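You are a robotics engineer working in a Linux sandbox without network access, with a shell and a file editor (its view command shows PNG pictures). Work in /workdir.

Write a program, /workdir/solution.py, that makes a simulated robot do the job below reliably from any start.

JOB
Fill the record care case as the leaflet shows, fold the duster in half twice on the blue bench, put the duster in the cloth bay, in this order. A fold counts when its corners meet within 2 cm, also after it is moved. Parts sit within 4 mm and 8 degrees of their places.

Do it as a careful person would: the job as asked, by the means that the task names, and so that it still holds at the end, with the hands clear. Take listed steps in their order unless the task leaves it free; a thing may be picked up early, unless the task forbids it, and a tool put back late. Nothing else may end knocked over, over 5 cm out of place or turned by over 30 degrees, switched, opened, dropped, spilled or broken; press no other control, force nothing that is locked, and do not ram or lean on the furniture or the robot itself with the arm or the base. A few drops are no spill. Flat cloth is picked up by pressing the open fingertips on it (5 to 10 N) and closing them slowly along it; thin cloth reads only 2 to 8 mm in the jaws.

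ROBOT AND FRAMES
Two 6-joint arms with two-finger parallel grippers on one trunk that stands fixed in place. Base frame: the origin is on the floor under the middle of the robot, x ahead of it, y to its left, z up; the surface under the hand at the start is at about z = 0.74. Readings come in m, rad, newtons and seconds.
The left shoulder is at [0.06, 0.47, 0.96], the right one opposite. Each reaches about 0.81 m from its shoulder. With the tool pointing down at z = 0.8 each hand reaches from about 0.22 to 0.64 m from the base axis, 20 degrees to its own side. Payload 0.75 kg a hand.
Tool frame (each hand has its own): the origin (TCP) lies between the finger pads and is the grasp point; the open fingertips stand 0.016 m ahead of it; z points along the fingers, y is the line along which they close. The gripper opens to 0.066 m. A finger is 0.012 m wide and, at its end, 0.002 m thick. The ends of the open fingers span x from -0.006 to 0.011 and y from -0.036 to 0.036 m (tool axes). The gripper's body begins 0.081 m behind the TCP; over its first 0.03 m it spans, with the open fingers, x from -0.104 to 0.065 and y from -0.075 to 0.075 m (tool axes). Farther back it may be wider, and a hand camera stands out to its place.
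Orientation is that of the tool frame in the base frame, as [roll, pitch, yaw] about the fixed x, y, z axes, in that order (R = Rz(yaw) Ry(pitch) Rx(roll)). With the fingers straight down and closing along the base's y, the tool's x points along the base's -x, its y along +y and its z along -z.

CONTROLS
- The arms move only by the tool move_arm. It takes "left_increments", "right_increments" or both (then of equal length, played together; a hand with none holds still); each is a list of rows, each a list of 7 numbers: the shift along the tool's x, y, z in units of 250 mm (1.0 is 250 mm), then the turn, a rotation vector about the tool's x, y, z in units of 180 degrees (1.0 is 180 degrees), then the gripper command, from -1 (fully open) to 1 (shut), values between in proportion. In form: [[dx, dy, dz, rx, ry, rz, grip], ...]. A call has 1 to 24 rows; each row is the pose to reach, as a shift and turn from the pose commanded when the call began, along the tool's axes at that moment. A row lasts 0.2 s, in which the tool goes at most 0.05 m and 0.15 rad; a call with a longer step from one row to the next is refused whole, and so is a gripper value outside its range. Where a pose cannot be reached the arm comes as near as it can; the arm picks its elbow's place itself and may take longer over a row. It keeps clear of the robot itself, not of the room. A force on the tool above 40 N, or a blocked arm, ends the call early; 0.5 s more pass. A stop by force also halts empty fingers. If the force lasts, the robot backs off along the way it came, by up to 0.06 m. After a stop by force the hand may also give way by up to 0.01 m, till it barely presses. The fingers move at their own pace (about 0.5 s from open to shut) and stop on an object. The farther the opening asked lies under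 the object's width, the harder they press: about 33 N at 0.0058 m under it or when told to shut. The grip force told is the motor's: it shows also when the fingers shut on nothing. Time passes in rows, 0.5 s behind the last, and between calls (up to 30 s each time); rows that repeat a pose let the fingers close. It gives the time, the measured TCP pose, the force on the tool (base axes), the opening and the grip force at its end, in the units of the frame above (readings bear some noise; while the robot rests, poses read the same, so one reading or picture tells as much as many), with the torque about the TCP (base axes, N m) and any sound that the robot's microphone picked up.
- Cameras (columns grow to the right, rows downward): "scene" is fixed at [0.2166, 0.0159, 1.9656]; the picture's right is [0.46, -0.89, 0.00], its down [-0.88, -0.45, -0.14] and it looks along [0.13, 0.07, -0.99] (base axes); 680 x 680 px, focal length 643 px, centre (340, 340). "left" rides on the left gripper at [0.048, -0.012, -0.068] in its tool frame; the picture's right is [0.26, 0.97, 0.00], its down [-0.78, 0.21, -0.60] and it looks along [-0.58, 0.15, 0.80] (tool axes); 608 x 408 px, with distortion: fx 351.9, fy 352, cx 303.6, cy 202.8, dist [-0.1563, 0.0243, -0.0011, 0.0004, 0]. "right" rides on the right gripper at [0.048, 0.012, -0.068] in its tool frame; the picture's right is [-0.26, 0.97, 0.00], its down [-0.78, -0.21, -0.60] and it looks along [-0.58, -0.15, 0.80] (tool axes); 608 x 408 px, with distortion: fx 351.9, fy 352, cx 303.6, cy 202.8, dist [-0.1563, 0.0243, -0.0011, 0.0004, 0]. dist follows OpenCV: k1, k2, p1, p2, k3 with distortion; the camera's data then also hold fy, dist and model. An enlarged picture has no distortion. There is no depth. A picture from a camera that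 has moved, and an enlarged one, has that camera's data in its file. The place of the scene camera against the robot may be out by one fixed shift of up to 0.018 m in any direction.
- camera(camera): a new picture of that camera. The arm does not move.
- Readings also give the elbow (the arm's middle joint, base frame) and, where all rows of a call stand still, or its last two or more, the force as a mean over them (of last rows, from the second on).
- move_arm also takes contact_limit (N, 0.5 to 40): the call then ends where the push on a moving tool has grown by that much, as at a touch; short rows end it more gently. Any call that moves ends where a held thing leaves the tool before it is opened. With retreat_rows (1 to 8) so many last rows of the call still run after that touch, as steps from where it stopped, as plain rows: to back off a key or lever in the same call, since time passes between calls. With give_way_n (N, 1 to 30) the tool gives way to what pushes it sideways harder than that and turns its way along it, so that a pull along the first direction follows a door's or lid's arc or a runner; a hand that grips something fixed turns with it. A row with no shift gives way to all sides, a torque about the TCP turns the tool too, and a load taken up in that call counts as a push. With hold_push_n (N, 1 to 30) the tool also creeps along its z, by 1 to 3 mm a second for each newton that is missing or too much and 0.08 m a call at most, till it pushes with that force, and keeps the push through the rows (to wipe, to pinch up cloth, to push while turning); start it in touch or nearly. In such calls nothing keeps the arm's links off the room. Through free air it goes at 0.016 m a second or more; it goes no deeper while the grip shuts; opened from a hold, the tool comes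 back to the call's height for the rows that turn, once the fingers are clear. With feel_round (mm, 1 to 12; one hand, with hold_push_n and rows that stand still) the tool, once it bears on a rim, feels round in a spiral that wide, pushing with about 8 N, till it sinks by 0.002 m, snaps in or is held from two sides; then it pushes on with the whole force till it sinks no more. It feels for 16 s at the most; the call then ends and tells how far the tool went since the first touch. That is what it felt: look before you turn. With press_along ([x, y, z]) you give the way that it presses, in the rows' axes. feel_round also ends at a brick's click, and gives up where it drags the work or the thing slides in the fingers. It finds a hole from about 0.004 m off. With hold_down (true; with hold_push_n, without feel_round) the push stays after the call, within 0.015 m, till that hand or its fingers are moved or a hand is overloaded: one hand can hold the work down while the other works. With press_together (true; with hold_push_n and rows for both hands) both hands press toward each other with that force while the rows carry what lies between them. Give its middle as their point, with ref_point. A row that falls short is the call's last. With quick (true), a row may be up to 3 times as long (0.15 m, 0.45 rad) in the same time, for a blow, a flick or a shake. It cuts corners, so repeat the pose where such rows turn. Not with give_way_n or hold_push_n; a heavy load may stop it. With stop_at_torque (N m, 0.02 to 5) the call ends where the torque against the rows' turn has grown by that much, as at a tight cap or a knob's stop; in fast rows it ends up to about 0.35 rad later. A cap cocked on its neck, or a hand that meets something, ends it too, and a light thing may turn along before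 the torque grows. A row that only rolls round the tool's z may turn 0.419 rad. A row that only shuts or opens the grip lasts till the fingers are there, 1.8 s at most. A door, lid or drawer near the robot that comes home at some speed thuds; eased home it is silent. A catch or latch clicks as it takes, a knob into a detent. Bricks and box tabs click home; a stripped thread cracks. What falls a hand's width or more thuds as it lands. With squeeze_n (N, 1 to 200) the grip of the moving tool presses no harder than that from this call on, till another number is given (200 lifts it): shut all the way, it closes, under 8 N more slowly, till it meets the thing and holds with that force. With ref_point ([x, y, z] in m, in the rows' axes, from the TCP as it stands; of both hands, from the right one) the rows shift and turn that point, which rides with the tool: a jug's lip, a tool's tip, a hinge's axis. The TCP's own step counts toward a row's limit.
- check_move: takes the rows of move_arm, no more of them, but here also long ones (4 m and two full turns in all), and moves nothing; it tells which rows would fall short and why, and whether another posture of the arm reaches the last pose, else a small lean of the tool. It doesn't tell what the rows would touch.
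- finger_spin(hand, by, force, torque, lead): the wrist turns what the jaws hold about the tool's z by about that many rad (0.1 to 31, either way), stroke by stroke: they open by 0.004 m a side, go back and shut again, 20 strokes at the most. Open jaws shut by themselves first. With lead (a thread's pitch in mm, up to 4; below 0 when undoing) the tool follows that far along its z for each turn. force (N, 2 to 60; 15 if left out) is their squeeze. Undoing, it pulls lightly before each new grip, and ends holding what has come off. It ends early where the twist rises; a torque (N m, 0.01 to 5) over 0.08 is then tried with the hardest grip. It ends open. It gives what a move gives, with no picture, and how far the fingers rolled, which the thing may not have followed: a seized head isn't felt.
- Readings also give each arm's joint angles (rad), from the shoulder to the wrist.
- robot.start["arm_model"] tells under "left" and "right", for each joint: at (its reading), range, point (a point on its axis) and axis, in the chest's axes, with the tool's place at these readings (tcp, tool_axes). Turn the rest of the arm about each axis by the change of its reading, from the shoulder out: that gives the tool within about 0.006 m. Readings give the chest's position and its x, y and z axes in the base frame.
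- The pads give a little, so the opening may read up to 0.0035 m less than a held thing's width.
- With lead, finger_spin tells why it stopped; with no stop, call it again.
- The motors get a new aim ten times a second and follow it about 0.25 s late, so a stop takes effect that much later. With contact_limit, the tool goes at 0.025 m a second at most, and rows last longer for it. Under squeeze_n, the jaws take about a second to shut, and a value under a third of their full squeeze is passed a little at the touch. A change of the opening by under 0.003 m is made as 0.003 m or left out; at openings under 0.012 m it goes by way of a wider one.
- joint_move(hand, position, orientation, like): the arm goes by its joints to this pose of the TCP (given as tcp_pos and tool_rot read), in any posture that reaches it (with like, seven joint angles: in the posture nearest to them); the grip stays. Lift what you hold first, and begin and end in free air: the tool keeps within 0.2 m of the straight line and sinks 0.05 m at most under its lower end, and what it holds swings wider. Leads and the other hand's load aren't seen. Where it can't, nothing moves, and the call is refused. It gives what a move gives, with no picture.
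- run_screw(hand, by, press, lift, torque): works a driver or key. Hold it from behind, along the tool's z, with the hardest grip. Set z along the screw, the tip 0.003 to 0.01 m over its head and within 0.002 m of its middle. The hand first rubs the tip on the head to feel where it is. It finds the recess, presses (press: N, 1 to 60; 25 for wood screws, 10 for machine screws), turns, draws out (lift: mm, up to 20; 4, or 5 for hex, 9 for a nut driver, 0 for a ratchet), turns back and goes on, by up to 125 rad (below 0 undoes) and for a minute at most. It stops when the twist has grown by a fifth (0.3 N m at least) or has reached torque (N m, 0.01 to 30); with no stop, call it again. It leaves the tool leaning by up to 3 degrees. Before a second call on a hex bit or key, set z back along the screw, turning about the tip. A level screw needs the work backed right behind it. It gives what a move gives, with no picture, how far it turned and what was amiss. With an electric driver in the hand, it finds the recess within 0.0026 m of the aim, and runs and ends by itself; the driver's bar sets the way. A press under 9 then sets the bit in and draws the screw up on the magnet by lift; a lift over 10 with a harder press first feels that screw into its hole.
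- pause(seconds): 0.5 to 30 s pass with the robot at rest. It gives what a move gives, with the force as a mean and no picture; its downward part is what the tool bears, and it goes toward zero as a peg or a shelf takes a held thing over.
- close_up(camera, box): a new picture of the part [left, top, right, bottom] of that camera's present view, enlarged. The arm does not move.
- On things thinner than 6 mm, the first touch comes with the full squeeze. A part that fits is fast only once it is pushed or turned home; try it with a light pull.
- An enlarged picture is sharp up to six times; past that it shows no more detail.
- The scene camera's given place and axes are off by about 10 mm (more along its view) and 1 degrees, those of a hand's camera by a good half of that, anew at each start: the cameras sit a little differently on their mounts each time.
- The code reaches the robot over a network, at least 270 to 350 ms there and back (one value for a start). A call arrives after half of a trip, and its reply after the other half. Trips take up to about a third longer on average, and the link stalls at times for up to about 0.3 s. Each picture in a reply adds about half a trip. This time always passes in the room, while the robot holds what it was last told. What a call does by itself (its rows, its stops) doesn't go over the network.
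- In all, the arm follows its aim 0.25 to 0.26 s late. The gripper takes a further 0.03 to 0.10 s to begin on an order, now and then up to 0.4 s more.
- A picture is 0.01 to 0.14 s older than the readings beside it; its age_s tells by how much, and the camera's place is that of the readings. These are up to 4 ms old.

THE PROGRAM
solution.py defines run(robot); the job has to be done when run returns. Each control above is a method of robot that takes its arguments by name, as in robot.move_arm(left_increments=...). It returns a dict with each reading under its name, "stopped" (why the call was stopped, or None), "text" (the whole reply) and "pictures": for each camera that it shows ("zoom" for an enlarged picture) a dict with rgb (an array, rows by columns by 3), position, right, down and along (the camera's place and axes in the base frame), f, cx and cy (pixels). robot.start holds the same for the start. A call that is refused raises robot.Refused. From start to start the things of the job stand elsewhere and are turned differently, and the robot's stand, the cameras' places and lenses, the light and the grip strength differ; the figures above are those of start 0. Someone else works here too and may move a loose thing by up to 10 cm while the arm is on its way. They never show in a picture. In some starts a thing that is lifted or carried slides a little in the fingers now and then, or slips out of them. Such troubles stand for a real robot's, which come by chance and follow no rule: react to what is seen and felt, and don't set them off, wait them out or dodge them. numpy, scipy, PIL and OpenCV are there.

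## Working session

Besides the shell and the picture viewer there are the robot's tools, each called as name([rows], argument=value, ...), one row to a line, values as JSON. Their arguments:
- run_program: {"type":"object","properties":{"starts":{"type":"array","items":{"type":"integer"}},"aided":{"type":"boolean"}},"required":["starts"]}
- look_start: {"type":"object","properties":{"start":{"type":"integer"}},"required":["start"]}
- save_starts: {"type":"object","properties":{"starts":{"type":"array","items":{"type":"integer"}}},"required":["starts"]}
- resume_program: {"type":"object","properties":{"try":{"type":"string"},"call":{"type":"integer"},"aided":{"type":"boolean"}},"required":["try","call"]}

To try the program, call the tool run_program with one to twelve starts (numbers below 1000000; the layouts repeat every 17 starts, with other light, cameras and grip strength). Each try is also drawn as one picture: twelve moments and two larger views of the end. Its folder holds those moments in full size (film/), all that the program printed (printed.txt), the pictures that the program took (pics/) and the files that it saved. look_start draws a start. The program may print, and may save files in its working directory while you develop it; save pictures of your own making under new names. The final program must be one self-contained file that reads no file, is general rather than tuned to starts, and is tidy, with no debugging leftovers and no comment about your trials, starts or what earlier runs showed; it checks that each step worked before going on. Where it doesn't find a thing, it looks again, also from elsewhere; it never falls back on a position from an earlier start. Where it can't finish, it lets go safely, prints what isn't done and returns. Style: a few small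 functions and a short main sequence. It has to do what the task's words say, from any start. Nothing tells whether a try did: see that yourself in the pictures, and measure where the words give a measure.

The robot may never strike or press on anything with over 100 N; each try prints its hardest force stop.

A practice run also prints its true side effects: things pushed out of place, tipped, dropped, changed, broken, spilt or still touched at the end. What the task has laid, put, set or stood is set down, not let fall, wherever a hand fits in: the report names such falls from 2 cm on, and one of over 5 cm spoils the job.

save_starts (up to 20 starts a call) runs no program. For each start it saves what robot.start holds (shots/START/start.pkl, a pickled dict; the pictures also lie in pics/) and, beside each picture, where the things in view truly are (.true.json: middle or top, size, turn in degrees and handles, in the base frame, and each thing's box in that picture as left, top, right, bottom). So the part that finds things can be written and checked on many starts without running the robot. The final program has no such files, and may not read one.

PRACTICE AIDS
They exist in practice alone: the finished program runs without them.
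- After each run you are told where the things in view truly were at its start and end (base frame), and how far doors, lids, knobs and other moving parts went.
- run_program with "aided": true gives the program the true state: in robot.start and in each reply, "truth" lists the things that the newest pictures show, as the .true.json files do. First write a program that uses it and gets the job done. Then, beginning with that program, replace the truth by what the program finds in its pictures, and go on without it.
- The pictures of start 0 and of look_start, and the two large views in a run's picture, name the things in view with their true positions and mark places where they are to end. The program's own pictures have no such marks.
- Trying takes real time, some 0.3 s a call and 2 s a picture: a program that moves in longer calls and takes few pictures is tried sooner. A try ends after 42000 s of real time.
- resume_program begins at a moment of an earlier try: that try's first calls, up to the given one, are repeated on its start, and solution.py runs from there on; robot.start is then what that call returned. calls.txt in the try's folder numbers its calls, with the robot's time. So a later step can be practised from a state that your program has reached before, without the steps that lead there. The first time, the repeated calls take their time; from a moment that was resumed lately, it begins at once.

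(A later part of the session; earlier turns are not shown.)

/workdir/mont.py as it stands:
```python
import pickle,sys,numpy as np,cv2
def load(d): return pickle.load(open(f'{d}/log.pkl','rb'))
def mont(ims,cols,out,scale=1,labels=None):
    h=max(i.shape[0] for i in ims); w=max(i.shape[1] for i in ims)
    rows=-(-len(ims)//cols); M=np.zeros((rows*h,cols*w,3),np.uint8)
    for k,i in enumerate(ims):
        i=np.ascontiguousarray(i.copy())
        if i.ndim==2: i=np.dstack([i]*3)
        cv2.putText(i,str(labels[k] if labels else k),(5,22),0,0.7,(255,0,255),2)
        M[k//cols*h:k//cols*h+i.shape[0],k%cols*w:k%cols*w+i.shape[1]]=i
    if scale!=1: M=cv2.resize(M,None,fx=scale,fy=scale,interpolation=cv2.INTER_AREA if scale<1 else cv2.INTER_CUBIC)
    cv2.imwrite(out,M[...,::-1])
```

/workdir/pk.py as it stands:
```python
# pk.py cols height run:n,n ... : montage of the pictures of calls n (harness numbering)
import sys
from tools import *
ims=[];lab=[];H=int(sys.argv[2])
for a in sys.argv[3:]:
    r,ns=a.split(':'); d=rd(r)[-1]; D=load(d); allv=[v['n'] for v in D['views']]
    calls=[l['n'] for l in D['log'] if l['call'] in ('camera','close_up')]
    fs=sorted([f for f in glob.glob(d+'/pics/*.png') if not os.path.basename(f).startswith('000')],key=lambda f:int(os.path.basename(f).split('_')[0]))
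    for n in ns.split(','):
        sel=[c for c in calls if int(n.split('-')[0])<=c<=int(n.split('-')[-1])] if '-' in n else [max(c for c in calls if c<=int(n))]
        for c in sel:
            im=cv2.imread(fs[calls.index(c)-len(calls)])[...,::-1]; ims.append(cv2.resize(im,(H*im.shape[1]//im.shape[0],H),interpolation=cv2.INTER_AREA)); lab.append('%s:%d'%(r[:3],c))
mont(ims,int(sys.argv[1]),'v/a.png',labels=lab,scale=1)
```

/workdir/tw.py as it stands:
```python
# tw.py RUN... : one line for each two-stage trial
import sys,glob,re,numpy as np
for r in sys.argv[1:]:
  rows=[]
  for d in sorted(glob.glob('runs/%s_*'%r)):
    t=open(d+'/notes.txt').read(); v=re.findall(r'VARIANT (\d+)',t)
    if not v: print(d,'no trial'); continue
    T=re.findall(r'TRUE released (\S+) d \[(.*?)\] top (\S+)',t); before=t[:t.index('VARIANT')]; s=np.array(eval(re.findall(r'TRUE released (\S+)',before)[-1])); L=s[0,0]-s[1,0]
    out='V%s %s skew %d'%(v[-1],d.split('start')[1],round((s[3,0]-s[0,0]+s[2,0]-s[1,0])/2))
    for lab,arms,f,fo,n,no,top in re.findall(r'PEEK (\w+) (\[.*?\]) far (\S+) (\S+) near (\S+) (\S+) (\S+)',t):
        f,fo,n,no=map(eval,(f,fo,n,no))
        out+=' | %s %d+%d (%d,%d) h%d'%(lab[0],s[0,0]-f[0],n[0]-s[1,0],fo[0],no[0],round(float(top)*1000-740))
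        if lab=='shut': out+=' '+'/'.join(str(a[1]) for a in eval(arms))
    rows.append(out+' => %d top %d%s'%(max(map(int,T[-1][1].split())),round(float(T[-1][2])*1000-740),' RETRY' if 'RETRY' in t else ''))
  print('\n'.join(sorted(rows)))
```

```bash
cd /workdir && grep -n -E "PLAN|RETRY|INSPECT|SEATED|SINK" runs/169_start157/notes.txt | cut -c1-190 | sed -n 14,75p
```

```text
95:[167 460] SINK False
104:[174 476] SINK True
108:[178 482] SEATED ssp True m 1.25 [0.4 0.  1. ] perch 1.01 [ 0.3 -2.   4.3] 5.9
110:[183 497] PLAN rb set_down left cost 2.22 tilt 34.4 at [536.3  13.3] to [395.7 -56.4 746. ] q [-49.  55.  65. -37.  43.  76.]
120:[199 537] PLAN rb insert right cost 0.42 tilt 0.0 at [396.1 -55.9] to [ 332.7 -211.7  746. ] q [ 44.  25. 116.  -4.  38. -47.]
134:[215 584] SINK False
141:[220 595] SINK True
145:[224 601] SEATED rb True m 1.57 [0.8 1.5 0.5] perch 1.43 [-0.1  1.5  3.8] 0.4
147:[229 616] PLAN wb set_down right cost 0.93 tilt 30.9 at [ 650.1 -135. ] to [ 560.  -376.4  740. ] q [ -1.  37.  93.  37.  46. -99.]
152:[239 649] RETRY wb Retry('the wash bottle has slipped in the fingers') open 0.0175 ['set_down', 'g', 'see_held']
157:[255 703] INSPECT sb [ 572.9 -320.4  749.4] (89.0, -131.0) m 1.54 was [ 572.1 -320.7  749. ] (88.0, -131.0) true [ 572.9 -319.9  749. ]
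158:[261 730] INSPECT wb [ 562.3 -378.   787.9] (0.0, -149.0) m 1.62 was [ 562.6 -377.8  787.9] (nan, -145.0) true [ 562.1 -378.1  788. ]
160:[261 730] PLAN sfb set_down right cost 1.46 tilt 41.3 at [ 704.6 -142. ] to [ 608.  -448.4  740. ] q [ -12.   59.   59.   36.   76. -117.]
169:[285 809] INSPECT sb [ 572.9 -320.3  749.4] (89.0, -131.0) m 1.53 was [ 571.9 -320.8  749.4] (89.0, -131.0) true [ 572.9 -319.9  749. ]
171:[285 809] PLAN sfb insert right cost 0.06 tilt 0.0 at [ 609.5 -451.7] to [ 465.3 -241.   746. ] q [30. 37. 92. -4. 50. 28.]
181:[297 846] SINK True
185:[301 852] SEATED sfb True m 1.16 [0.4 0.2 0.1] perch 1.21 [0.4 0.2 0.7] 0.1
186:[312 893] INSPECT sb [ 572.9 -320.4  749.5] (89.0, -131.0) m 1.54 was [ 571.9 -320.8  749.4] (89.0, -131.0) true [ 572.9 -319.9  749. ]
188:[312 893] PLAN sb set_down right cost 5.41 tilt 6.7 at [ 586.8 -304.4] to [ 581.2 -497.7  749. ] q [-3. 46. 78. -5. 58.  0.]
197:[336 978] INSPECT sb [ 560.9 -495.2  749.2] (89.0, 176.0) m 1.36 was [ 560.2 -495.2  749. ] (90.0, 177.0) true [ 560.4 -495.2  749. ]
199:[336 978] PLAN sb set_down right cost 5.11 tilt 18.0 at [ 582.  -496.6] to [ 627.8 -248.7  749. ] q [22. 49. 74. -5. 38.  0.]
209:[360 1067] INSPECT sb [ 606.1 -256.4  749.4] (89.0, -159.0) m 1.45 was [ 605.7 -256.7  749. ] (90.0, -157.0) true [ 605.7 -256.3  749. ]
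211:[360 1067] PLAN sb set_down right cost 4.87 tilt 23.6 at [ 625.8 -248.7] to [ 626.8 -174.6  749. ] q [28. 51. 72. -4. 32. -0.]
220:[386 1154] INSPECT sb [ 609.5 -187.9  749.5] (89.0, -153.0) m 1.49 was [ 609.1 -188.1  749. ] (90.0, -152.0) true [ 609.3 -187.2  749. ]
222:[386 1154] PLAN sb set_down right cost 4.83 tilt 26.8 at [ 628.4 -178.2] to [ 627.8 -248.7  749. ] q [22. 45. 86. -5. 20.  0.]
231:[409 1232] INSPECT sb [ 608.8 -257.5  749.4] (89.0, -158.0) m 1.45 was [ 608.4 -257.8  749. ] (90.0, -157.0) true [ 608.7 -257.2  749. ]
233:[409 1232] PLAN sb set_down right cost 4.88 tilt 23.7 at [ 628.5 -249.7] to [ 626.8 -174.6  749. ] q [28. 51. 72. -4. 32. -0.]
242:[435 1317] INSPECT sb [ 610.3 -186.3  749.4] (89.0, -154.0) m 1.49 was [ 609.9 -186.6  749. ] (90.0, -153.0) true [ 610.3 -186.2  749. ]
244:[435 1317] PLAN sb set_down right cost 4.92 tilt 27.0 at [ 629.3 -176.9] to [ 627.8 -248.7  749. ] q [22. 45. 86. -5. 20.  0.]
253:[459 1404] INSPECT sb [ 607.9 -256.8  749.4] (89.0, -159.0) m 1.43 was [ 607.2 -257.   749. ] (90.0, -158.0) true [ 607.7 -256.2  749. ]
255:[459 1404] PLAN sb set_down right cost 4.84 tilt 23.6 at [ 627.6 -249.1] to [ 626.8 -174.6  749. ] q [28. 51. 72. -4. 32. -0.]
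266:[487 1494] INSPECT sb [ 607.  -185.5  749.5] (89.0, -152.0) m 1.48 was [ 606.7 -185.6  749. ] (90.0, -152.0) true [ 607.2 -185.2  749. ]
268:[487 1494] PLAN sb set_down right cost 4.85 tilt 26.8 at [ 625.8 -175.7] to [ 627.8 -248.7  749. ] q [22. 45. 86. -5. 20.  0.]
277:[511 1574] INSPECT sb [ 607.8 -256.8  749.4] (89.0, -159.0) m 1.44 was [ 607.2 -257.   749. ] (90.0, -158.0) true [ 607.7 -256.2  749. ]
279:[511 1574] PLAN sb set_down right cost 4.89 tilt 23.7 at [ 627.6 -249.1] to [ 626.8 -174.6  749. ] q [28. 51. 72. -4. 32. -0.]
288:[537 1658] INSPECT sb [ 609.3 -185.7  749.4] (89.0, -152.0) m 1.48 was [ 609.  -185.8  749. ] (90.0, -152.0) true [ 609.2 -185.2  749. ]
290:[537 1658] PLAN sb set_down right cost 4.87 tilt 27.0 at [ 628.  -175.7] to [ 627.8 -248.7  749. ] q [22. 45. 86. -5. 20.  0.]
299:[560 1743] INSPECT sb [ 607.2 -255.9  749.2] (89.0, -158.0) m 1.44 was [ 606.6 -256.1  749. ] (90.0, -157.0) true [ 606.6 -255.2  749. ]
301:[560 1743] PLAN sb set_down right cost 5.01 tilt 24.1 at [ 626.9 -248.1] to [ 626.8 -174.6  749. ] q [28. 51. 72. -4. 32. -0.]
310:[586 1829] INSPECT sb [ 607.1 -182.3  749.5] (89.0, -152.0) m 1.51 was [ 606.7 -182.4  749. ] (90.0, -152.0) true [ 607.2 -182.2  749. ]
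312:[586 1829] PLAN sb set_down right cost 4.87 tilt 26.8 at [ 625.9 -172.4] to [ 627.8 -248.7  749. ] q [22. 45. 86. -5. 20.  0.]
322:[610 1918] INSPECT sb [ 608.4 -258.8  749.4] (89.0, -159.0) m 1.46 was [ 608. -259.  749.] (90.0, -159.0) true [ 608.7 -258.2  749. ]
324:[610 1918] PLAN sb set_down right cost 4.94 tilt 23.8 at [ 628.3 -251.3] to [ 626.8 -174.6  749. ] q [28. 51. 72. -4. 32. -0.]
333:[636 2002] INSPECT sb [ 608.8 -186.8  749.4] (89.0, -152.0) m 1.48 was [ 608.3 -187.   749. ] (90.0, -152.0) true [ 608.3 -186.2  749. ]
335:[636 2002] PLAN sb set_down right cost 3.56 tilt 30.2 at [ 627.6 -177. ] to [450.2 -82.3 746. ] q [ 64.  49.  94. -92.  54. 138.]
346:[657 2079] PLAN sb insert right cost 0.17 tilt 0.0 at [450.8 -80.6] to [ 466.3 -293.   746. ] q [ 24.  34.  99.  -5.  46. -67.]
357:[671 2123] SINK False
365:[677 2137] SINK False
374:[684 2153] SINK True
378:[688 2159] SEATED sb True m 1.18 [-0.3  0.4  0.3] perch 1.23 [-1.1 -1.   3.6] 0.1
380:[692 2172] PLAN wb insert right cost 0.03 tilt 0.1 at [ 562.6 -377.8] to [ 464.2 -185.   746. ] q [ 36.  38.  83.  -4.  57. -26.]
390:[703 2208] SINK True
394:[707 2214] SEATED wb True m 1.58 [ 0.6 -0.2  0.1] perch 1.62 [ 0.7 -0.2  0.3] 0.3
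421:[828 2477] RETRY cloth Retry('the left jaws have missed a layer, or hold a lump') [0.0019, 0.0024]
439:[915 2678] RETRY cloth Retry('the left jaws have missed a layer, or hold a lump') [0.0019, 0.0022]
457:[1002 2881] RETRY cloth Retry('the left jaws have missed a layer, or hold a lump') [0.002, 0.0023]
```

```bash
cd /workdir && cat e76.py | head -70; sed -n 400,460p runs/169_start157/notes.txt | cut -c1-230; python3 tw.py 169
```

```text
def brief(S,label,*arms):
    S.robot.camera(camera='scene'); c=apply(inv(S.case),truth_corners(S.robot,S))[:,:2]
    for a in arms: a.look()
    note('PEEK',label,[(a.side[0],mm(a.opening).item(),round(a.force[2].item())) for a in arms],'far',mi(c[0]),mi(c[3]-c[0]),'near',mi(c[1]),mi(c[2]-c[1]),thing(S.robot,'duster')['top_z'])
N=[0]
def _sj(r,aims,o):
    if N[0]==1 and len(o)==2 and abs(o[0]-TWO_LAYERS[0].openings[0]+0.0165)<1e-6: brief(SC[-1],'held',*aims)
wrap('set_jaws',_sj)
def _ruck(S,t,o,p):
    N[0]+=1; TWO_LAYERS[1]=TWO_LAYERS[1]._replace(**VARIANTS[variant(len(VARIANTS))]); ruck(S,t,o,p); brief(S,'wave',*t)
def _pinch2(S,t,o,p): pinch(S,t,o,p); brief(S,'shut',*t)
ONE_LAYER[0]=ONE_LAYER[0]._replace(action=pinch); TWO_LAYERS[:]=TWO_LAYERS[0]._replace(action=_ruck),TWO_LAYERS[1]._replace(action=_pinch2)
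VARIANTS=[{}]
[729 2272] TRUE released [[-108,537,1],[-121,238,1],[174,229,1],[185,526,1]] d [299 418 293 295 420 297] top 0.743
[736 2289] see l [[-124,236],[173,229],[185,525],[-108,537]] spans [[296,294],[302,296]] off [[0,0],[3,2],[1,0],[-1,1]]
[743 2315] pressed [('r', '[2,1,2]', 'roll', np.float64(0.002), 'lean', 0.55, 14.0), ('l', '[0,1,1]', 'roll', np.float64(0.002), 'lean', 0.0, 21.0)]
[752 2329] REPLY move_arm stopped in row 1 (left hand): the held thing left the tool; the commanded pose is now the measured one
[756 2335] pinched [('r', 1.8), ('l', 1.9)]
[760 2340] LIFTED [21,240,148] [35,518,154] [[32,531,18],[16,235,13],[20,235,12],[33,532,19]]
[775 2384] TRUE released [[186,365,2],[-113,371,1],[-112,374,1],[186,363,1]] d [299 298   2   3 299 298] top 0.743
[782 2402] see l [[-116,225],[182,216],[187,365],[-112,373]] spans [[299,300],[148,149]] off [[-1,0],[0,-2],[0,1],[-1,-2]]
[782 2402] VARIANT 0
[789 2428] pressed [('r', '[-1,3,2]', 'roll', np.float64(0.004), 'lean', 0.53, 25.0), ('l', '[0,0,0]', 'roll', np.float64(0.001), 'lean', -0.26, 29.0)]
[791 2431] REPLY move_arm stopped in row 1 (left hand): the held thing left the tool; the commanded pose is now the measured one
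[794 2435] REPLY move_arm stopped in row 1 (left hand): the held thing left the tool; the commanded pose is now the measured one
[798 2437] PEEK held [('r', 38.9, 25), ('l', 35.0, 30)] far [180,363] [1,-1] near [-101,375] [1,2] 0.759
[803 2442] PEEK wave [('r', 41.3, -5), ('l', 37.1, -1)] far [180,359] [1,-2] near [-100,375] [1,2] 0.76
[807 2452] pressed [('r', '[0,1,2]', 'roll', np.float64(0.004), 'lean', 0.54, 23.0), ('l', '[0,0,0]', 'roll', np.float64(0.003), 'lean', -0.25, 27.0)]
[810 2457] REPLY move_arm stopped in row 1 (left hand): the held thing left the tool; the commanded pose is now the measured one
[812 2460] REPLY move_arm stopped in row 1 (left hand): the held thing left the tool; the commanded pose is now the measured one
[815 2464] REPLY move_arm stopped in row 1 (left hand): the held thing left the tool; the commanded pose is now the measured one
[817 2467] REPLY move_arm stopped in row 1 (left hand): the held thing left the tool; the commanded pose is now the measured one
[823 2477] pinched [('r', 2.4), ('l', 1.9)]
[828 2477] PEEK shut [('r', 2.4, -3), ('l', 1.9, 0)] far [170,360] [8,-8] near [-93,376] [-1,1] 0.766
[828 2477] RETRY cloth Retry('the left jaws have missed a layer, or hold a lump') [0.0019, 0.0024]
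[841 2512] TRUE released [[171,360,2],[-96,376,2],[-97,377,1],[179,352,1]] d [267 269  11   2 276 277] top 0.765
[848 2529] see l [[-106,230],[163,208],[179,358],[-97,377]] spans [[270,277],[148,150]] off [[-8,2],[1,-1],[0,0],[0,-6]]
[848 2529] slide ['[121,288,0]', '[-52,301,0]'] -> [149,286,0] -0.05
[855 2556] pressed [('l', '[1,0,1]', 'roll', np.float64(-0.003), 'lean', 0.0, 10.0), ('r', '[0,1,3]', 'roll', np.float64(0.007), 'lean', 0.6, 21.0)]
[866 2588] TRUE released [[193,356,2],[-98,372,1],[-96,373,1],[201,349,1]] d [291 290  11   2 300 298] top 0.754
[873 2606] see l [[-108,225],[187,206],[200,354],[-98,372]] spans [[296,299],[147,149]] off [[-7,2],[0,0],[2,1],[1,-5]]
[873 2606] VARIANT 0
[880 2632] pressed [('r', '[1,2,2]', 'roll', np.float64(0.005), 'lean', 0.5, 24.0), ('l', '[-1,1,0]', 'roll', np.float64(0.006), 'lean', -0.25, 28.0)]
[884 2638] REPLY move_arm stopped in row 1 (left hand): the held thing left the tool; the commanded pose is now the measured one
[890 2642] PEEK wave [('r', 38.9, -2), ('l', 34.6, -1)] far [186,354] [8,-7] near [-87,372] [2,1] 0.762
[894 2653] pressed [('r', '[0,0,2]', 'roll', np.float64(0.007), 'lean', 0.52, 25.0), ('l', '[0,-1,0]', 'roll', np.float64(0.001), 'lean', -0.25, 29.0)]
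[897 2658] REPLY move_arm stopped in row 1 (left hand): the held thing left the tool; the commanded pose is now the measured one
[900 2662] REPLY move_arm stopped in row 1 (left hand): the held thing left the tool; the commanded pose is now the measured one
[902 2665] REPLY move_arm stopped in row 1 (right hand): the held thing left the tool; the commanded pose is now the measured one
[904 2669] REPLY move_arm stopped in row 1 (left hand): the held thing left the tool; the commanded pose is now the measured one
[910 2678] pinched [('r', 2.2), ('l', 1.9)]
[915 2678] PEEK shut [('r', 2.2, -2), ('l', 1.9, 0)] far [178,352] [10,-9] near [-73,383] [-9,-2] 0.764
[915 2678] RETRY cloth Retry('the left jaws have missed a layer, or hold a lump') [0.0019, 0.0022]
[928 2714] TRUE released [[178,352,2],[-74,383,2],[-82,381,1],[188,343,1]] d [254 262  13   8 265 273] top 0.765
[935 2732] see l [[-98,236],[166,200],[188,348],[-83,383]] spans [[267,273],[147,149]] off [[-10,4],[9,1],[1,-2],[0,-5]]
[935 2732] slide ['[128,281,0]', '[-41,304,0]'] -> [158,277,0] -0.11
[942 2759] pressed [('l', '[2,0,1]', 'roll', np.float64(-0.001), 'lean', 0.01, 10.0), ('r', '[-1,1,3]', 'roll', np.float64(0.007), 'lean', 0.65, 20.0)]
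[953 2791] TRUE released [[207,342,2],[-77,380,1],[-80,376,1],[216,333,1]] d [287 289  13   5 297 299] top 0.755
[960 2809] see l [[-101,235],[190,192],[216,338],[-80,379]] spans [[294,299],[146,148]] off [[-9,4],[3,1],[0,-3],[0,-5]]
[960 2809] VARIANT 0
[967 2834] pressed [('r', '[0,0,2]', 'roll', np.float64(0.004), 'lean', 0.5, 23.0), ('l', '[0,0,0]', 'roll', np.float64(-0.001), 'lean', -0.26, 30.0)]
[969 2837] REPLY move_arm stopped in row 1 (left hand): the held thing left the tool; the commanded pose is now the measured one
[972 2842] REPLY move_arm stopped in row 1 (right hand): the held thing left the tool; the commanded pose is now the measured one
[978 2846] PEEK wave [('r', 38.9, 0), ('l', 36.6, 0)] far [197,341] [8,-8] near [-68,379] [-3,-3] 0.762
[982 2858] pressed [('r', '[0,1,2]', 'roll', np.float64(0.003), 'lean', 0.53, 24.0), ('l', '[-1,2,0]', 'roll', np.float64(0.005), 'lean', -0.24, 26.0)]
[986 2863] REPLY move_arm stopped in row 1 (right hand): the held thing left the tool; the commanded pose is now the measured one
[989 2867] REPLY move_arm stopped in row 1 (left hand): the held thing left the tool; the commanded pose is now the measured one
[991 2872] REPLY move_arm stopped in row 1 (right hand): the held thing left the tool; the commanded pose is now the measured one
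[997 2881] pinched [('r', 2.3), ('l', 2.0)]
[1002 2881] PEEK shut [('r', 2.3, 0), ('l', 2.0, 0)] far [190,340] [12,-15] near [-58,378] [-4,0] 0.764
[1002 2881] RETRY cloth Retry('the left jaws have missed a layer, or hold a lump') [0.002, 0.0023]
[1015 2917] TRUE released [[189,342,2],[-60,379,2],[-63,378,1],[200,328,1]] d [252 255  18   3 265 268] top 0.765
[1022 2934] see l [[-89,231],[169,193],[203,339],[-63,377]] spans [[261,269],[148,150]] off [[-14,2],[3,2],[0,1],[-2,-11]]
[1022 2934] slide ['[137,277,0]', '[-27,296,0]'] -> [173,272,0] -0.13
runs/169_start217 no trial
V0 148 skew 0 | h 9+12 (2,0) h17 | w 9+10 (2,0) h19 | s 14+22 (1,-2) h27 2.3/2.6 => 5 top 19
V0 157 skew 0 | h 6+12 (1,1) h19 | w 6+13 (1,1) h20 | s 16+20 (8,-1) h26 2.4/1.9 | w 0+26 (8,2) h22 | s 8+40 (10,-9) h24 2.2/1.9 | w -11+45 (8,-3) h22 | s -4+55 (12,-4) h24 2.3/2.0 => 297 top 14 RETRY
V0 204 skew 1 | h 12+10 (2,0) h18 | w 11+9 (2,0) h20 | s 17+18 (2,-1) h21 2.3/3.2 => 4 top 23
V0 209 skew 0 | h 9+13 (3,-2) h17 | w 8+12 (2,-2) h20 | s 13+21 (2,-2) h24 3.9/3.0 => 6 top 22
V0 210 skew 1 | h 8+11 (2,0) h19 | w 6+10 (1,0) h20 | s 15+39 (1,-13) h28 2.0/3.2 => 7 top 18 RETRY
V0 211 skew -2 | h 8+10 (0,-1) h17 | w 8+9 (-1,-1) h19 | s 19+16 (0,-2) h23 2.9/3.2 => 6 top 18
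V0 212 skew -2 | h 9+12 (-2,-3) h17 | w 8+11 (-2,-3) h17 | s 15+28 (0,-5) h26 2.4/3.1 => 4 top 19
V0 213 skew 0 | h 10+9 (1,0) h19 | w 10+9 (0,1) h20 | s 14+22 (0,-1) h24 4.0/3.4 => 5 top 19 RETRY
V0 214 skew -2 | h 7+14 (0,-2) h17 | w 6+13 (-1,-1) h19 | s 14+22 (-1,-2) h25 3.7/3.1 => 4 top 18
V0 215 skew 0 | h 11+7 (1,0) h18 | w 12+7 (2,0) h21 | s 37+18 (21,0) h22 2.5/3.0 => 51 top 19 RETRY
V0 216 skew 0 | h 6+12 (-1,-2) h18 | w 6+11 (-1,-2) h18 | s 14+22 (0,-2) h24 1.8/3.2 => 14 top 25 RETRY
```

```bash
cd /workdir && python3 pk.py 3 400 169_start157:801-803,826-828 169_start215:0 >/dev/null; grep -n -E "PEEK" runs/169_start215/notes.txt | cut -c1-200; cat pj.py
```

```text
202:[362 880] PEEK held [('r', 39.3, 27), ('l', 36.1, 30)] far [175,372] [1,-1] near [-105,370] [0,2] 0.758
203:[367 884] PEEK wave [('r', 41.6, 0), ('l', 36.7, -7)] far [174,371] [2,0] near [-105,370] [0,2] 0.761
210:[392 918] PEEK shut [('r', 2.5, 0), ('l', 3.0, -2)] far [149,382] [21,-12] near [-94,373] [0,2] 0.762
# pj.py cols run:n,n ... : enlarged jaws region of hand pictures, upright
import sys
from tools import *
ims=[];lab=[]
for a in sys.argv[2:]:
    r,ns=a.split(':'); d=rd(r)[-1]
    for n in eval(ns+','):
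        im=view(d,n).rgb[40:230,215:485][::-1,::-1]; ims.append(cv2.resize(np.clip(im*1.25,0,255).astype(np.uint8),None,fx=1.4,fy=1.4,interpolation=cv2.INTER_CUBIC)); lab.append('%s:%d'%(r[9:],n))
mont(ims,int(sys.argv[1]),'v/a.png',labels=lab,scale=1)Traceback (most recent call last):
  File "/workdir/pk.py", line 10, in <module>
    sel=[c for c in calls if int(n.split('-')[0])<=c<=int(n.split('-')[-1])] if '-' in n else [max(c for c in calls if c<=int(n))]
                                                                                               ~~~^^^^^^^^^^^^^^^^^^^^^^^^^^^^^^^
ValueError: max() iterable argument is empty
```

View /workdir/v/a.png

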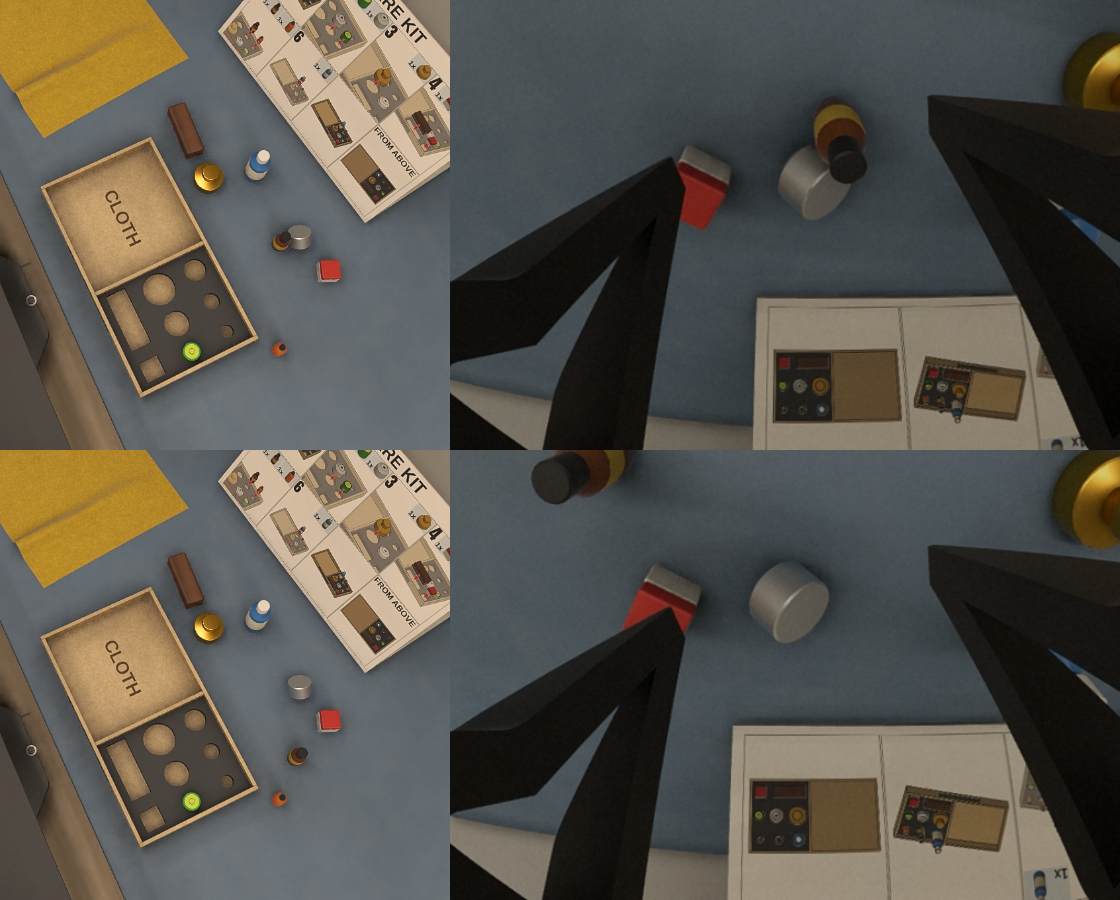

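```bash
cd /workdir && python3 pk.py 3 330 169_start157:798,803,828 169_start215:362,367,392 169_start214:$(grep PEEK runs/169_start214/notes.txt | sed 's/^\[\([0-9]*\).*/\1/' | paste -sd,)
```

```text
(no output)
```

View /workdir/v/a.png

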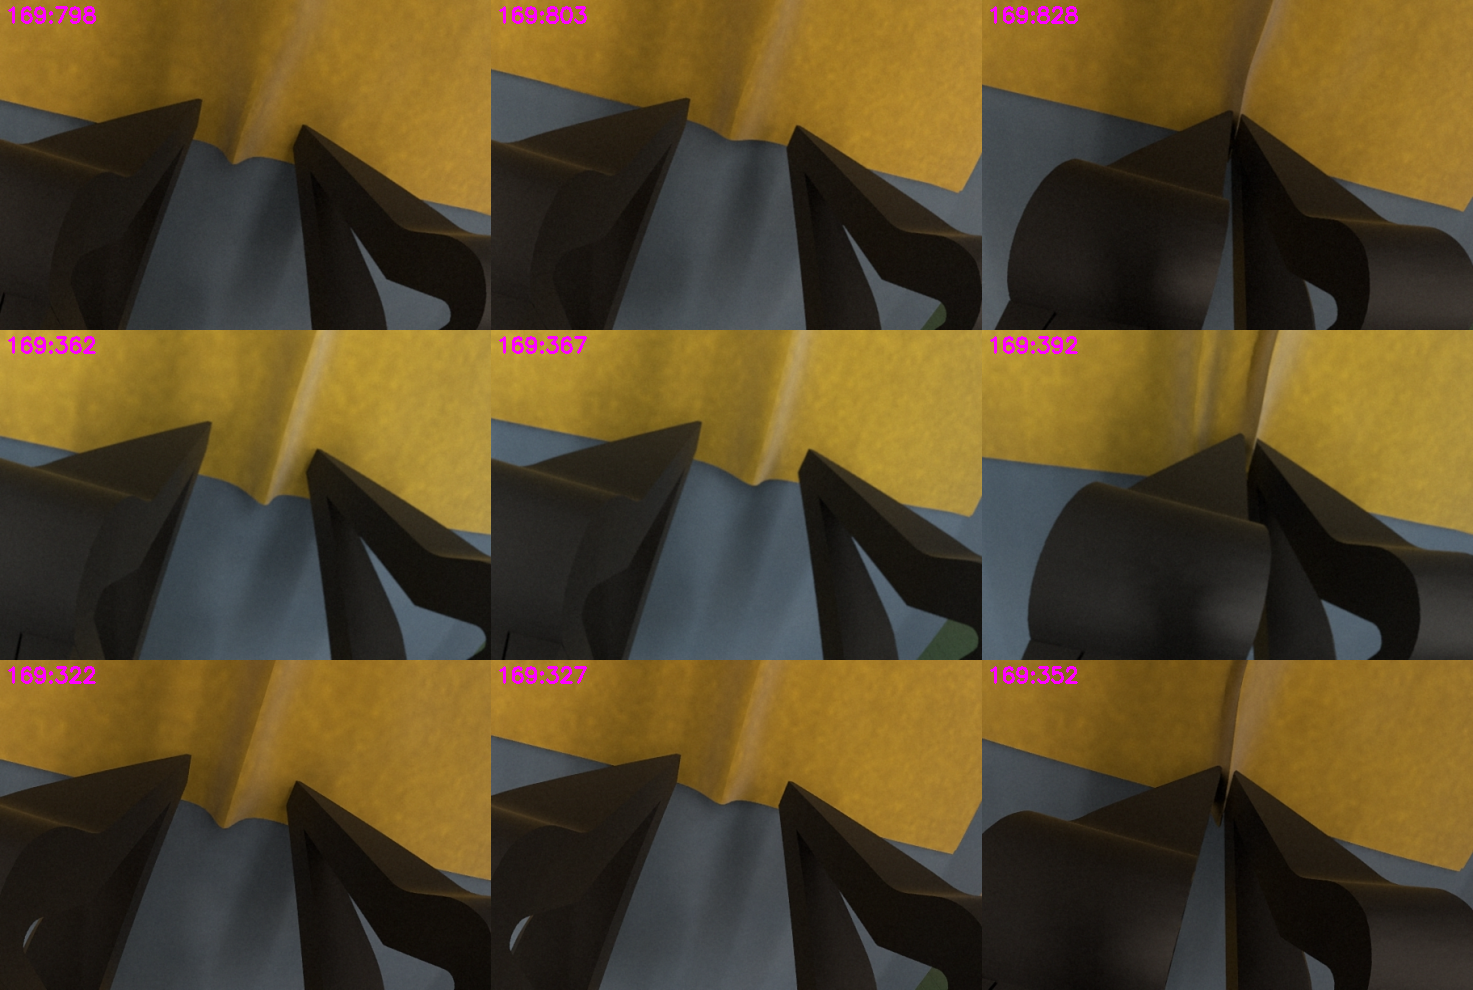

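```bash
cd /workdir && cat tools.py | head -80; cat tw.py; cat t72.py; cat trc.py; for r in 158 159 160 161 162 163 164 165 166 167 168 169; do echo -n "$r:"; ls -d runs/${r}_*/pics 2>/dev/null | wc -l; done | paste -sd' '
```

```text
import pickle,glob,json,cv2,numpy as np,os
from mont import mont
from core import *
np.set_printoptions(precision=4,suppress=True,linewidth=200)
def rd(pat): return sorted(glob.glob(f'/workdir/runs/{pat}*'))
_L={}
def load(d):
    if d not in _L: _L[d]=pickle.load(open(f'{d}/log.pkl','rb'))
    return _L[d]
_M={}
def view(d,n):
    D=load(d); v=[v for v in D['views'] if v['n']==n][0]
    if d not in _M:
        fs=[f for f in sorted(glob.glob(f'{d}/pics/*.json')) if not f.endswith('true.json') and not os.path.basename(f).startswith('000')]
        fs.sort(key=lambda f:int(os.path.basename(f).split('_')[0])); _M[d]=[(f,json.load(open(f))) for f in fs]
    ns=[l['n'] for l in D['log'] if l['call'] in ('camera','close_up')]; f=_M[d][ns.index(n)-len(ns)][0]
    V=View(dict(v['meta'],rgb=cv2.imread(f[:-5]+'.png')[...,::-1].copy())); V.T=v['T']; V.n=n; V.file=f; V.bench=v.get('bench',V.bench)
    V.hidden=np.unpackbits(v['hidden'])[:V.hidden.size].reshape(V.hidden.shape); return V
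def dots(im,px,col=(0,255,0),r=10):
    for p in px: cv2.circle(im,tuple(np.clip(np.round(p*16),-1e5,1e5).astype(int).tolist()),r,col,-1,cv2.LINE_AA,4)
    return im
def overlay(v,edges,T,im=None,col=(0,255,0),r=10):
    im=np.ascontiguousarray(v.rgb.copy()) if im is None else im
    cs,_=cv2.findContours(v.hidden,0,1); cv2.drawContours(im,cs,-1,(255,0,0),1)
    return dots(im,edge_pixels(v,edges,T)[1],col,r)
class _R:
    def __init__(s,D): s.start=D['start']
def arms_of(d):
    D=load(d); src=load(rd(D['keep']['resumed'])[0]) if 'resumed' in D['keep'] else D
    r=_R(src); r.start={**src['start'],**D['start'],'pictures':{s:dict(D['views'][0]['meta'],rgb=np.zeros((16,16,3),np.uint8)) for s in ('left','right')}}; A=[Arm(r,s) for s in ('left','right')]
    for a in A: a.errors=D['keep'].get(a.side,np.zeros(18)); a.mount=D['keep'].get(a.side+'_mount',MOUNTS[a.side])
    return A
def skeleton(a,q):
    """told-frame points with radii"""
    T=a.shoulder@forward(q); up=a.shoulder@pose(turn=(0,0,q[0]))@pose(turn=(0,q[1]+CRANK,0))@pose((0,0,UPPER)); wr=apply(T,(0,0,-HAND))
    link=np.vstack([np.linspace(up[:3,3],wr,12),np.linspace(wr,apply(T,(0,0,-0.11)),5)])
    box=np.vstack([grid(np.linspace(-0.105,-0.04,4),np.linspace(-0.04,0.04,4),(-0.085,-0.13)),grid(np.linspace(-0.03,0.034,3),np.linspace(-0.075,0.075,7),(-0.065,-0.1)),grid([0.067],(-0.025,0.025),(-0.066,-0.1))])
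    return np.vstack([link,apply(T,box)]),np.r_[np.full(len(link),0.035),np.zeros(len(box))]
def apart(L,qL,R,qR):
    (a,ra),(b,rb)=skeleton(L,qL),skeleton(R,qR); return (np.linalg.norm(a[:,None]-b,axis=-1)-ra[:,None]-rb).min()

def scene_at(d,n):
    """the scene as surveyed from the last zoom up to call n"""
    D=load(d); S=Scene.__new__(Scene); S.case=D['keep']['case']; S.places={}; S.failed=[]; S.whole=view(d,D['views'][0]['n'])
    if 'places' in D['keep']:
        k=max(k for k in D['keep']['places'] if k<=n); S.case,pl=D['keep']['places'][k]; S.places={p:pl[p.name] for p in PARTS if p.name in pl}; V=view(d,k)
    else:
        V=view(d,[v['n'] for v in D['views'] if v['n']<=n and v['meta']['f']>700][-1]); S.leaflet=None; S.find_leaflet(V); S.find_parts(V,PARTS)
    S.find_leaflet(V); S.find_bare(V); return S,V

MOUNTS = {"left": pose((0.0476, -0.0125, -0.0677), (-0.5435, -0.4178, 1.2642)),
          "right": pose((0.0475, 0.0125, -0.0668), (-0.4484, -0.5820, 1.7592))}
# tw.py RUN... : one line for each two-stage trial
import sys,glob,re,numpy as np
for r in sys.argv[1:]:
  rows=[]
  for d in sorted(glob.glob('runs/%s_*'%r)):
    t=open(d+'/notes.txt').read(); v=re.findall(r'VARIANT (\d+)',t)
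    if not v: print(d,'no trial'); continue
    T=re.findall(r'TRUE released (\S+) d \[(.*?)\] top (\S+)',t); before=t[:t.index('VARIANT')]; s=np.array(eval(re.findall(r'TRUE released (\S+)',before)[-1])); L=s[0,0]-s[1,0]
    out='V%s %s skew %d'%(v[-1],d.split('start')[1],round((s[3,0]-s[0,0]+s[2,0]-s[1,0])/2))
    for lab,arms,f,fo,n,no,top in re.findall(r'PEEK (\w+) (\[.*?\]) far (\S+) (\S+) near (\S+) (\S+) (\S+)',t):
        f,fo,n,no=map(eval,(f,fo,n,no))
        out+=' | %s %d+%d (%d,%d) h%d'%(lab[0],s[0,0]-f[0],n[0]-s[1,0],fo[0],no[0],round(float(top)*1000-740))
        if lab=='shut': out+=' '+'/'.join(str(a[1]) for a in eval(arms))
    rows.append(out+' => %d top %d%s'%(max(map(int,T[-1][1].split())),round(float(T[-1][2])*1000-740),' RETRY' if 'RETRY' in t else ''))
  print('\n'.join(sorted(rows)))
# held wave: true middle line of the strip (green), left fingertips by the left arm's model (red), in the right camera
from tools import *
import re,sys
ims=[];lab=[]
for d in sorted(glob.glob('/workdir/runs/%s_*'%sys.argv[1])):
    t=open(d+'/notes.txt').read(); m=re.findall(r'\[(\d+) \d+\] PEEK held',t)
    if not m: continue
    n=int(m[0]); D=load(d); L,R=arms_of(d); C=D['keep']['corners']; c=C[max(k for k in C if k<n)]
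    v=view(d,n-1); l=[x for x in D['log'] if x['n']<n and 'left_tcp_pos' in x['r']][-1]['r']; L.read(l); R.read(l)
    mid=c.mean(0); u=unit(c[0]+c[3]-c[1]-c[2]); w=np.cross(u,(0,0,1)); mid[2]=BENCH+0.002
    im=np.ascontiguousarray(np.clip(v.rgb*1.25,0,255).astype(np.uint8))
    dots(im,v.project(mid+np.outer(np.linspace(0,0.15,9),w)),(0,255,0),16)
    tp=lambda a:apply(a.T,np.array([(0.011,s*a.opening/2,0.016) for s in(-1,1)]))
    dots(im,v.project(np.vstack([tp(L),tp(R)])),(255,0,0),16)
    print(d[-4:],'finger centre - true middle: R %.1f L %.1f'%tuple(1000*(tp(a).mean(0)-mid)@u for a in (R,L)),'R inset %.1f'%(150-1000*(tp(R).mean(0)-mid)@w),'skew deg %.1f'%np.degrees(np.arcsin(unit(np.diff(tp(R),axis=0)[0])@w)))
    ims.append(cv2.resize(im[70:300,200:440][::-1,::-1],None,fx=1.5,fy=1.5,interpolation=cv2.INTER_CUBIC)); lab.append(d[-4:])
mont(ims,4,'v/a.png',labels=lab,scale=1)

# tracing wrappers for the cloth
def mm(v): return (np.asarray(v)*1000).round(1)
def mi(v): return str((np.asarray(v)*1000).round().astype(int).tolist()).replace(' ','')
def wrap(name,after=None,before=None,owner=None):
    f=getattr(owner,name) if owner else globals()[name]
    def g(*a,**k):
        if before: before(*a,**k)
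        r=f(*a,**k)
        if after: after(r,*a,**k)
        return r
    if owner: setattr(owner,name,g)
    else: globals()[name]=g
def truth_corners(robot,S): return apply(room(robot,S),np.array(thing(robot,'duster')['own_corners']))
def tcorners(S,label='',half=0.26,at=(0.02,0.26,0)):
    robot=S.robot; v=S.zoom(apply(S.case,at),half)
    if not robot.truth: return
    t=thing(robot,'duster'); c=truth_corners(robot,S); KEEP.setdefault('corners',{})[v.n]=c
    d=np.linalg.norm(c[:,None]-c,axis=-1)*1000
    note('TRUE',label,mi(apply(inv(S.case),c)),'d',d[np.triu_indices(4,1)].round().astype(int),'top',t['top_z']); return c
def variant(n):
    f='/workdir/cache/variant'; k=int(open(f).read()) if os.path.exists(f) else 0; open(f,'w').write(str(k+1)); note('VARIANT',k%n); return k%n
def packed(robot,pat,jump=True):
    S,L,R=resumed(robot,pat); S.places={p:S.pocket(p) for p in PARTS}; S.leaflet=None; S.duster=None
    if jump:
        L.jump(L.place(L.parking)); R.jump(R.place(R.parking)); S.find_leaflet(S.zoom(apply(S.case,(0.15,0,0)),0.38))
    return S,L,R
def _sd(r,S,a):
    extra=''
    if S.robot.truth:
        c=truth_corners(S.robot,S); d=np.linalg.norm(c[:,None,:2]-r[:,:2],axis=-1); extra='off '+mi(c[:,:2]-r[d.argmin(1),:2])
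    note('see',a.side[0],mi(apply(inv(S.case),r)[:,:2]),'spans',mi(spans(r)),extra)
wrap('see_duster',_sd)
wrap('release',lambda r,S,arms: tcorners(S,'released'))
wrap('pinch',lambda r,S,t,*k: note('pinched',[(a.side[0],mm(a.opening).item()) for a in t]))
wrap('press',lambda r,S,t,o,p: note('pressed',[(a.side[0],mi(present_touch(a,0)[:3]-t[a][:3]),'roll',round(a.T[2,1],3),'lean',present_touch(a,0)[4].round(2).item(),a.force[2].round().item()) for a in t]))
wrap('slide',before=lambda S,t,g: note('slide',[mi(apply(inv(S.case),s[:3])) for s in t.values()],'->',mi(apply(inv(S.case),g[:3])),g[3].round(2)))
wrap('in_bay',lambda r,S,a: (tcorners(S,'END',0.16,(0,0.06,0)),note('IN_BAY',r)))
wrap('release',before=lambda S,arms: sys.exc_info()[1] and note('RETRY cloth',repr(sys.exc_info()[1])[:100],[a.opening for a in arms]))
def which(robot):
    """the run whose log holds the moment that is resumed"""
    import glob
    I=pickle.load(open('/workdir/cache/index.pkl','rb')); I.pop('done'); r=robot.start
    K=np.array([np.r_[k[0]/1000,k[1],k[2]] for k in I]); return list(I.values())[np.linalg.norm(K-np.r_[r['clock']/1000,r['left_tcp_pos'],r['right_tcp_pos']],axis=1).argmin()]
def tips(S,*arms): return [mi(apply(inv(S.case),present_touch(a,0)[:3])) for a in arms]
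SC=[]
wrap('fold_twice',before=lambda S,arms: (SC.append(S),note('PACKED')))
wrap('duster_moved',lambda r,S: r and note('MOVED'))
wrap('give_up',before=lambda a: a.side=='left' and note(traceback.format_exc()))
def _carry(r,routes,*a):
    S=SC and SC[-1]
    if S and S.robot.truth and len(routes)==2 and min(a.T[2,3] for a in routes)>BENCH+0.1:
        S.robot.camera(camera='scene'); note('LIFTED',*tips(S,*routes),mi(apply(inv(S.case),truth_corners(S.robot,S))))
wrap('carry',_carry)
wrap('corner_tip',lambda r,S,a,g,i: note('tip',mi(r-g)))
def _pj(r,S,t,*k): [S.robot.close_up(camera=a.side,box=[200,0,500,225]) for a in t]
wrap('pinch',_pj)
158:6 159:12 160:12 161:12 162:12 163:12 164:12 165:12 166:10 167:9 168:9 169:12
```

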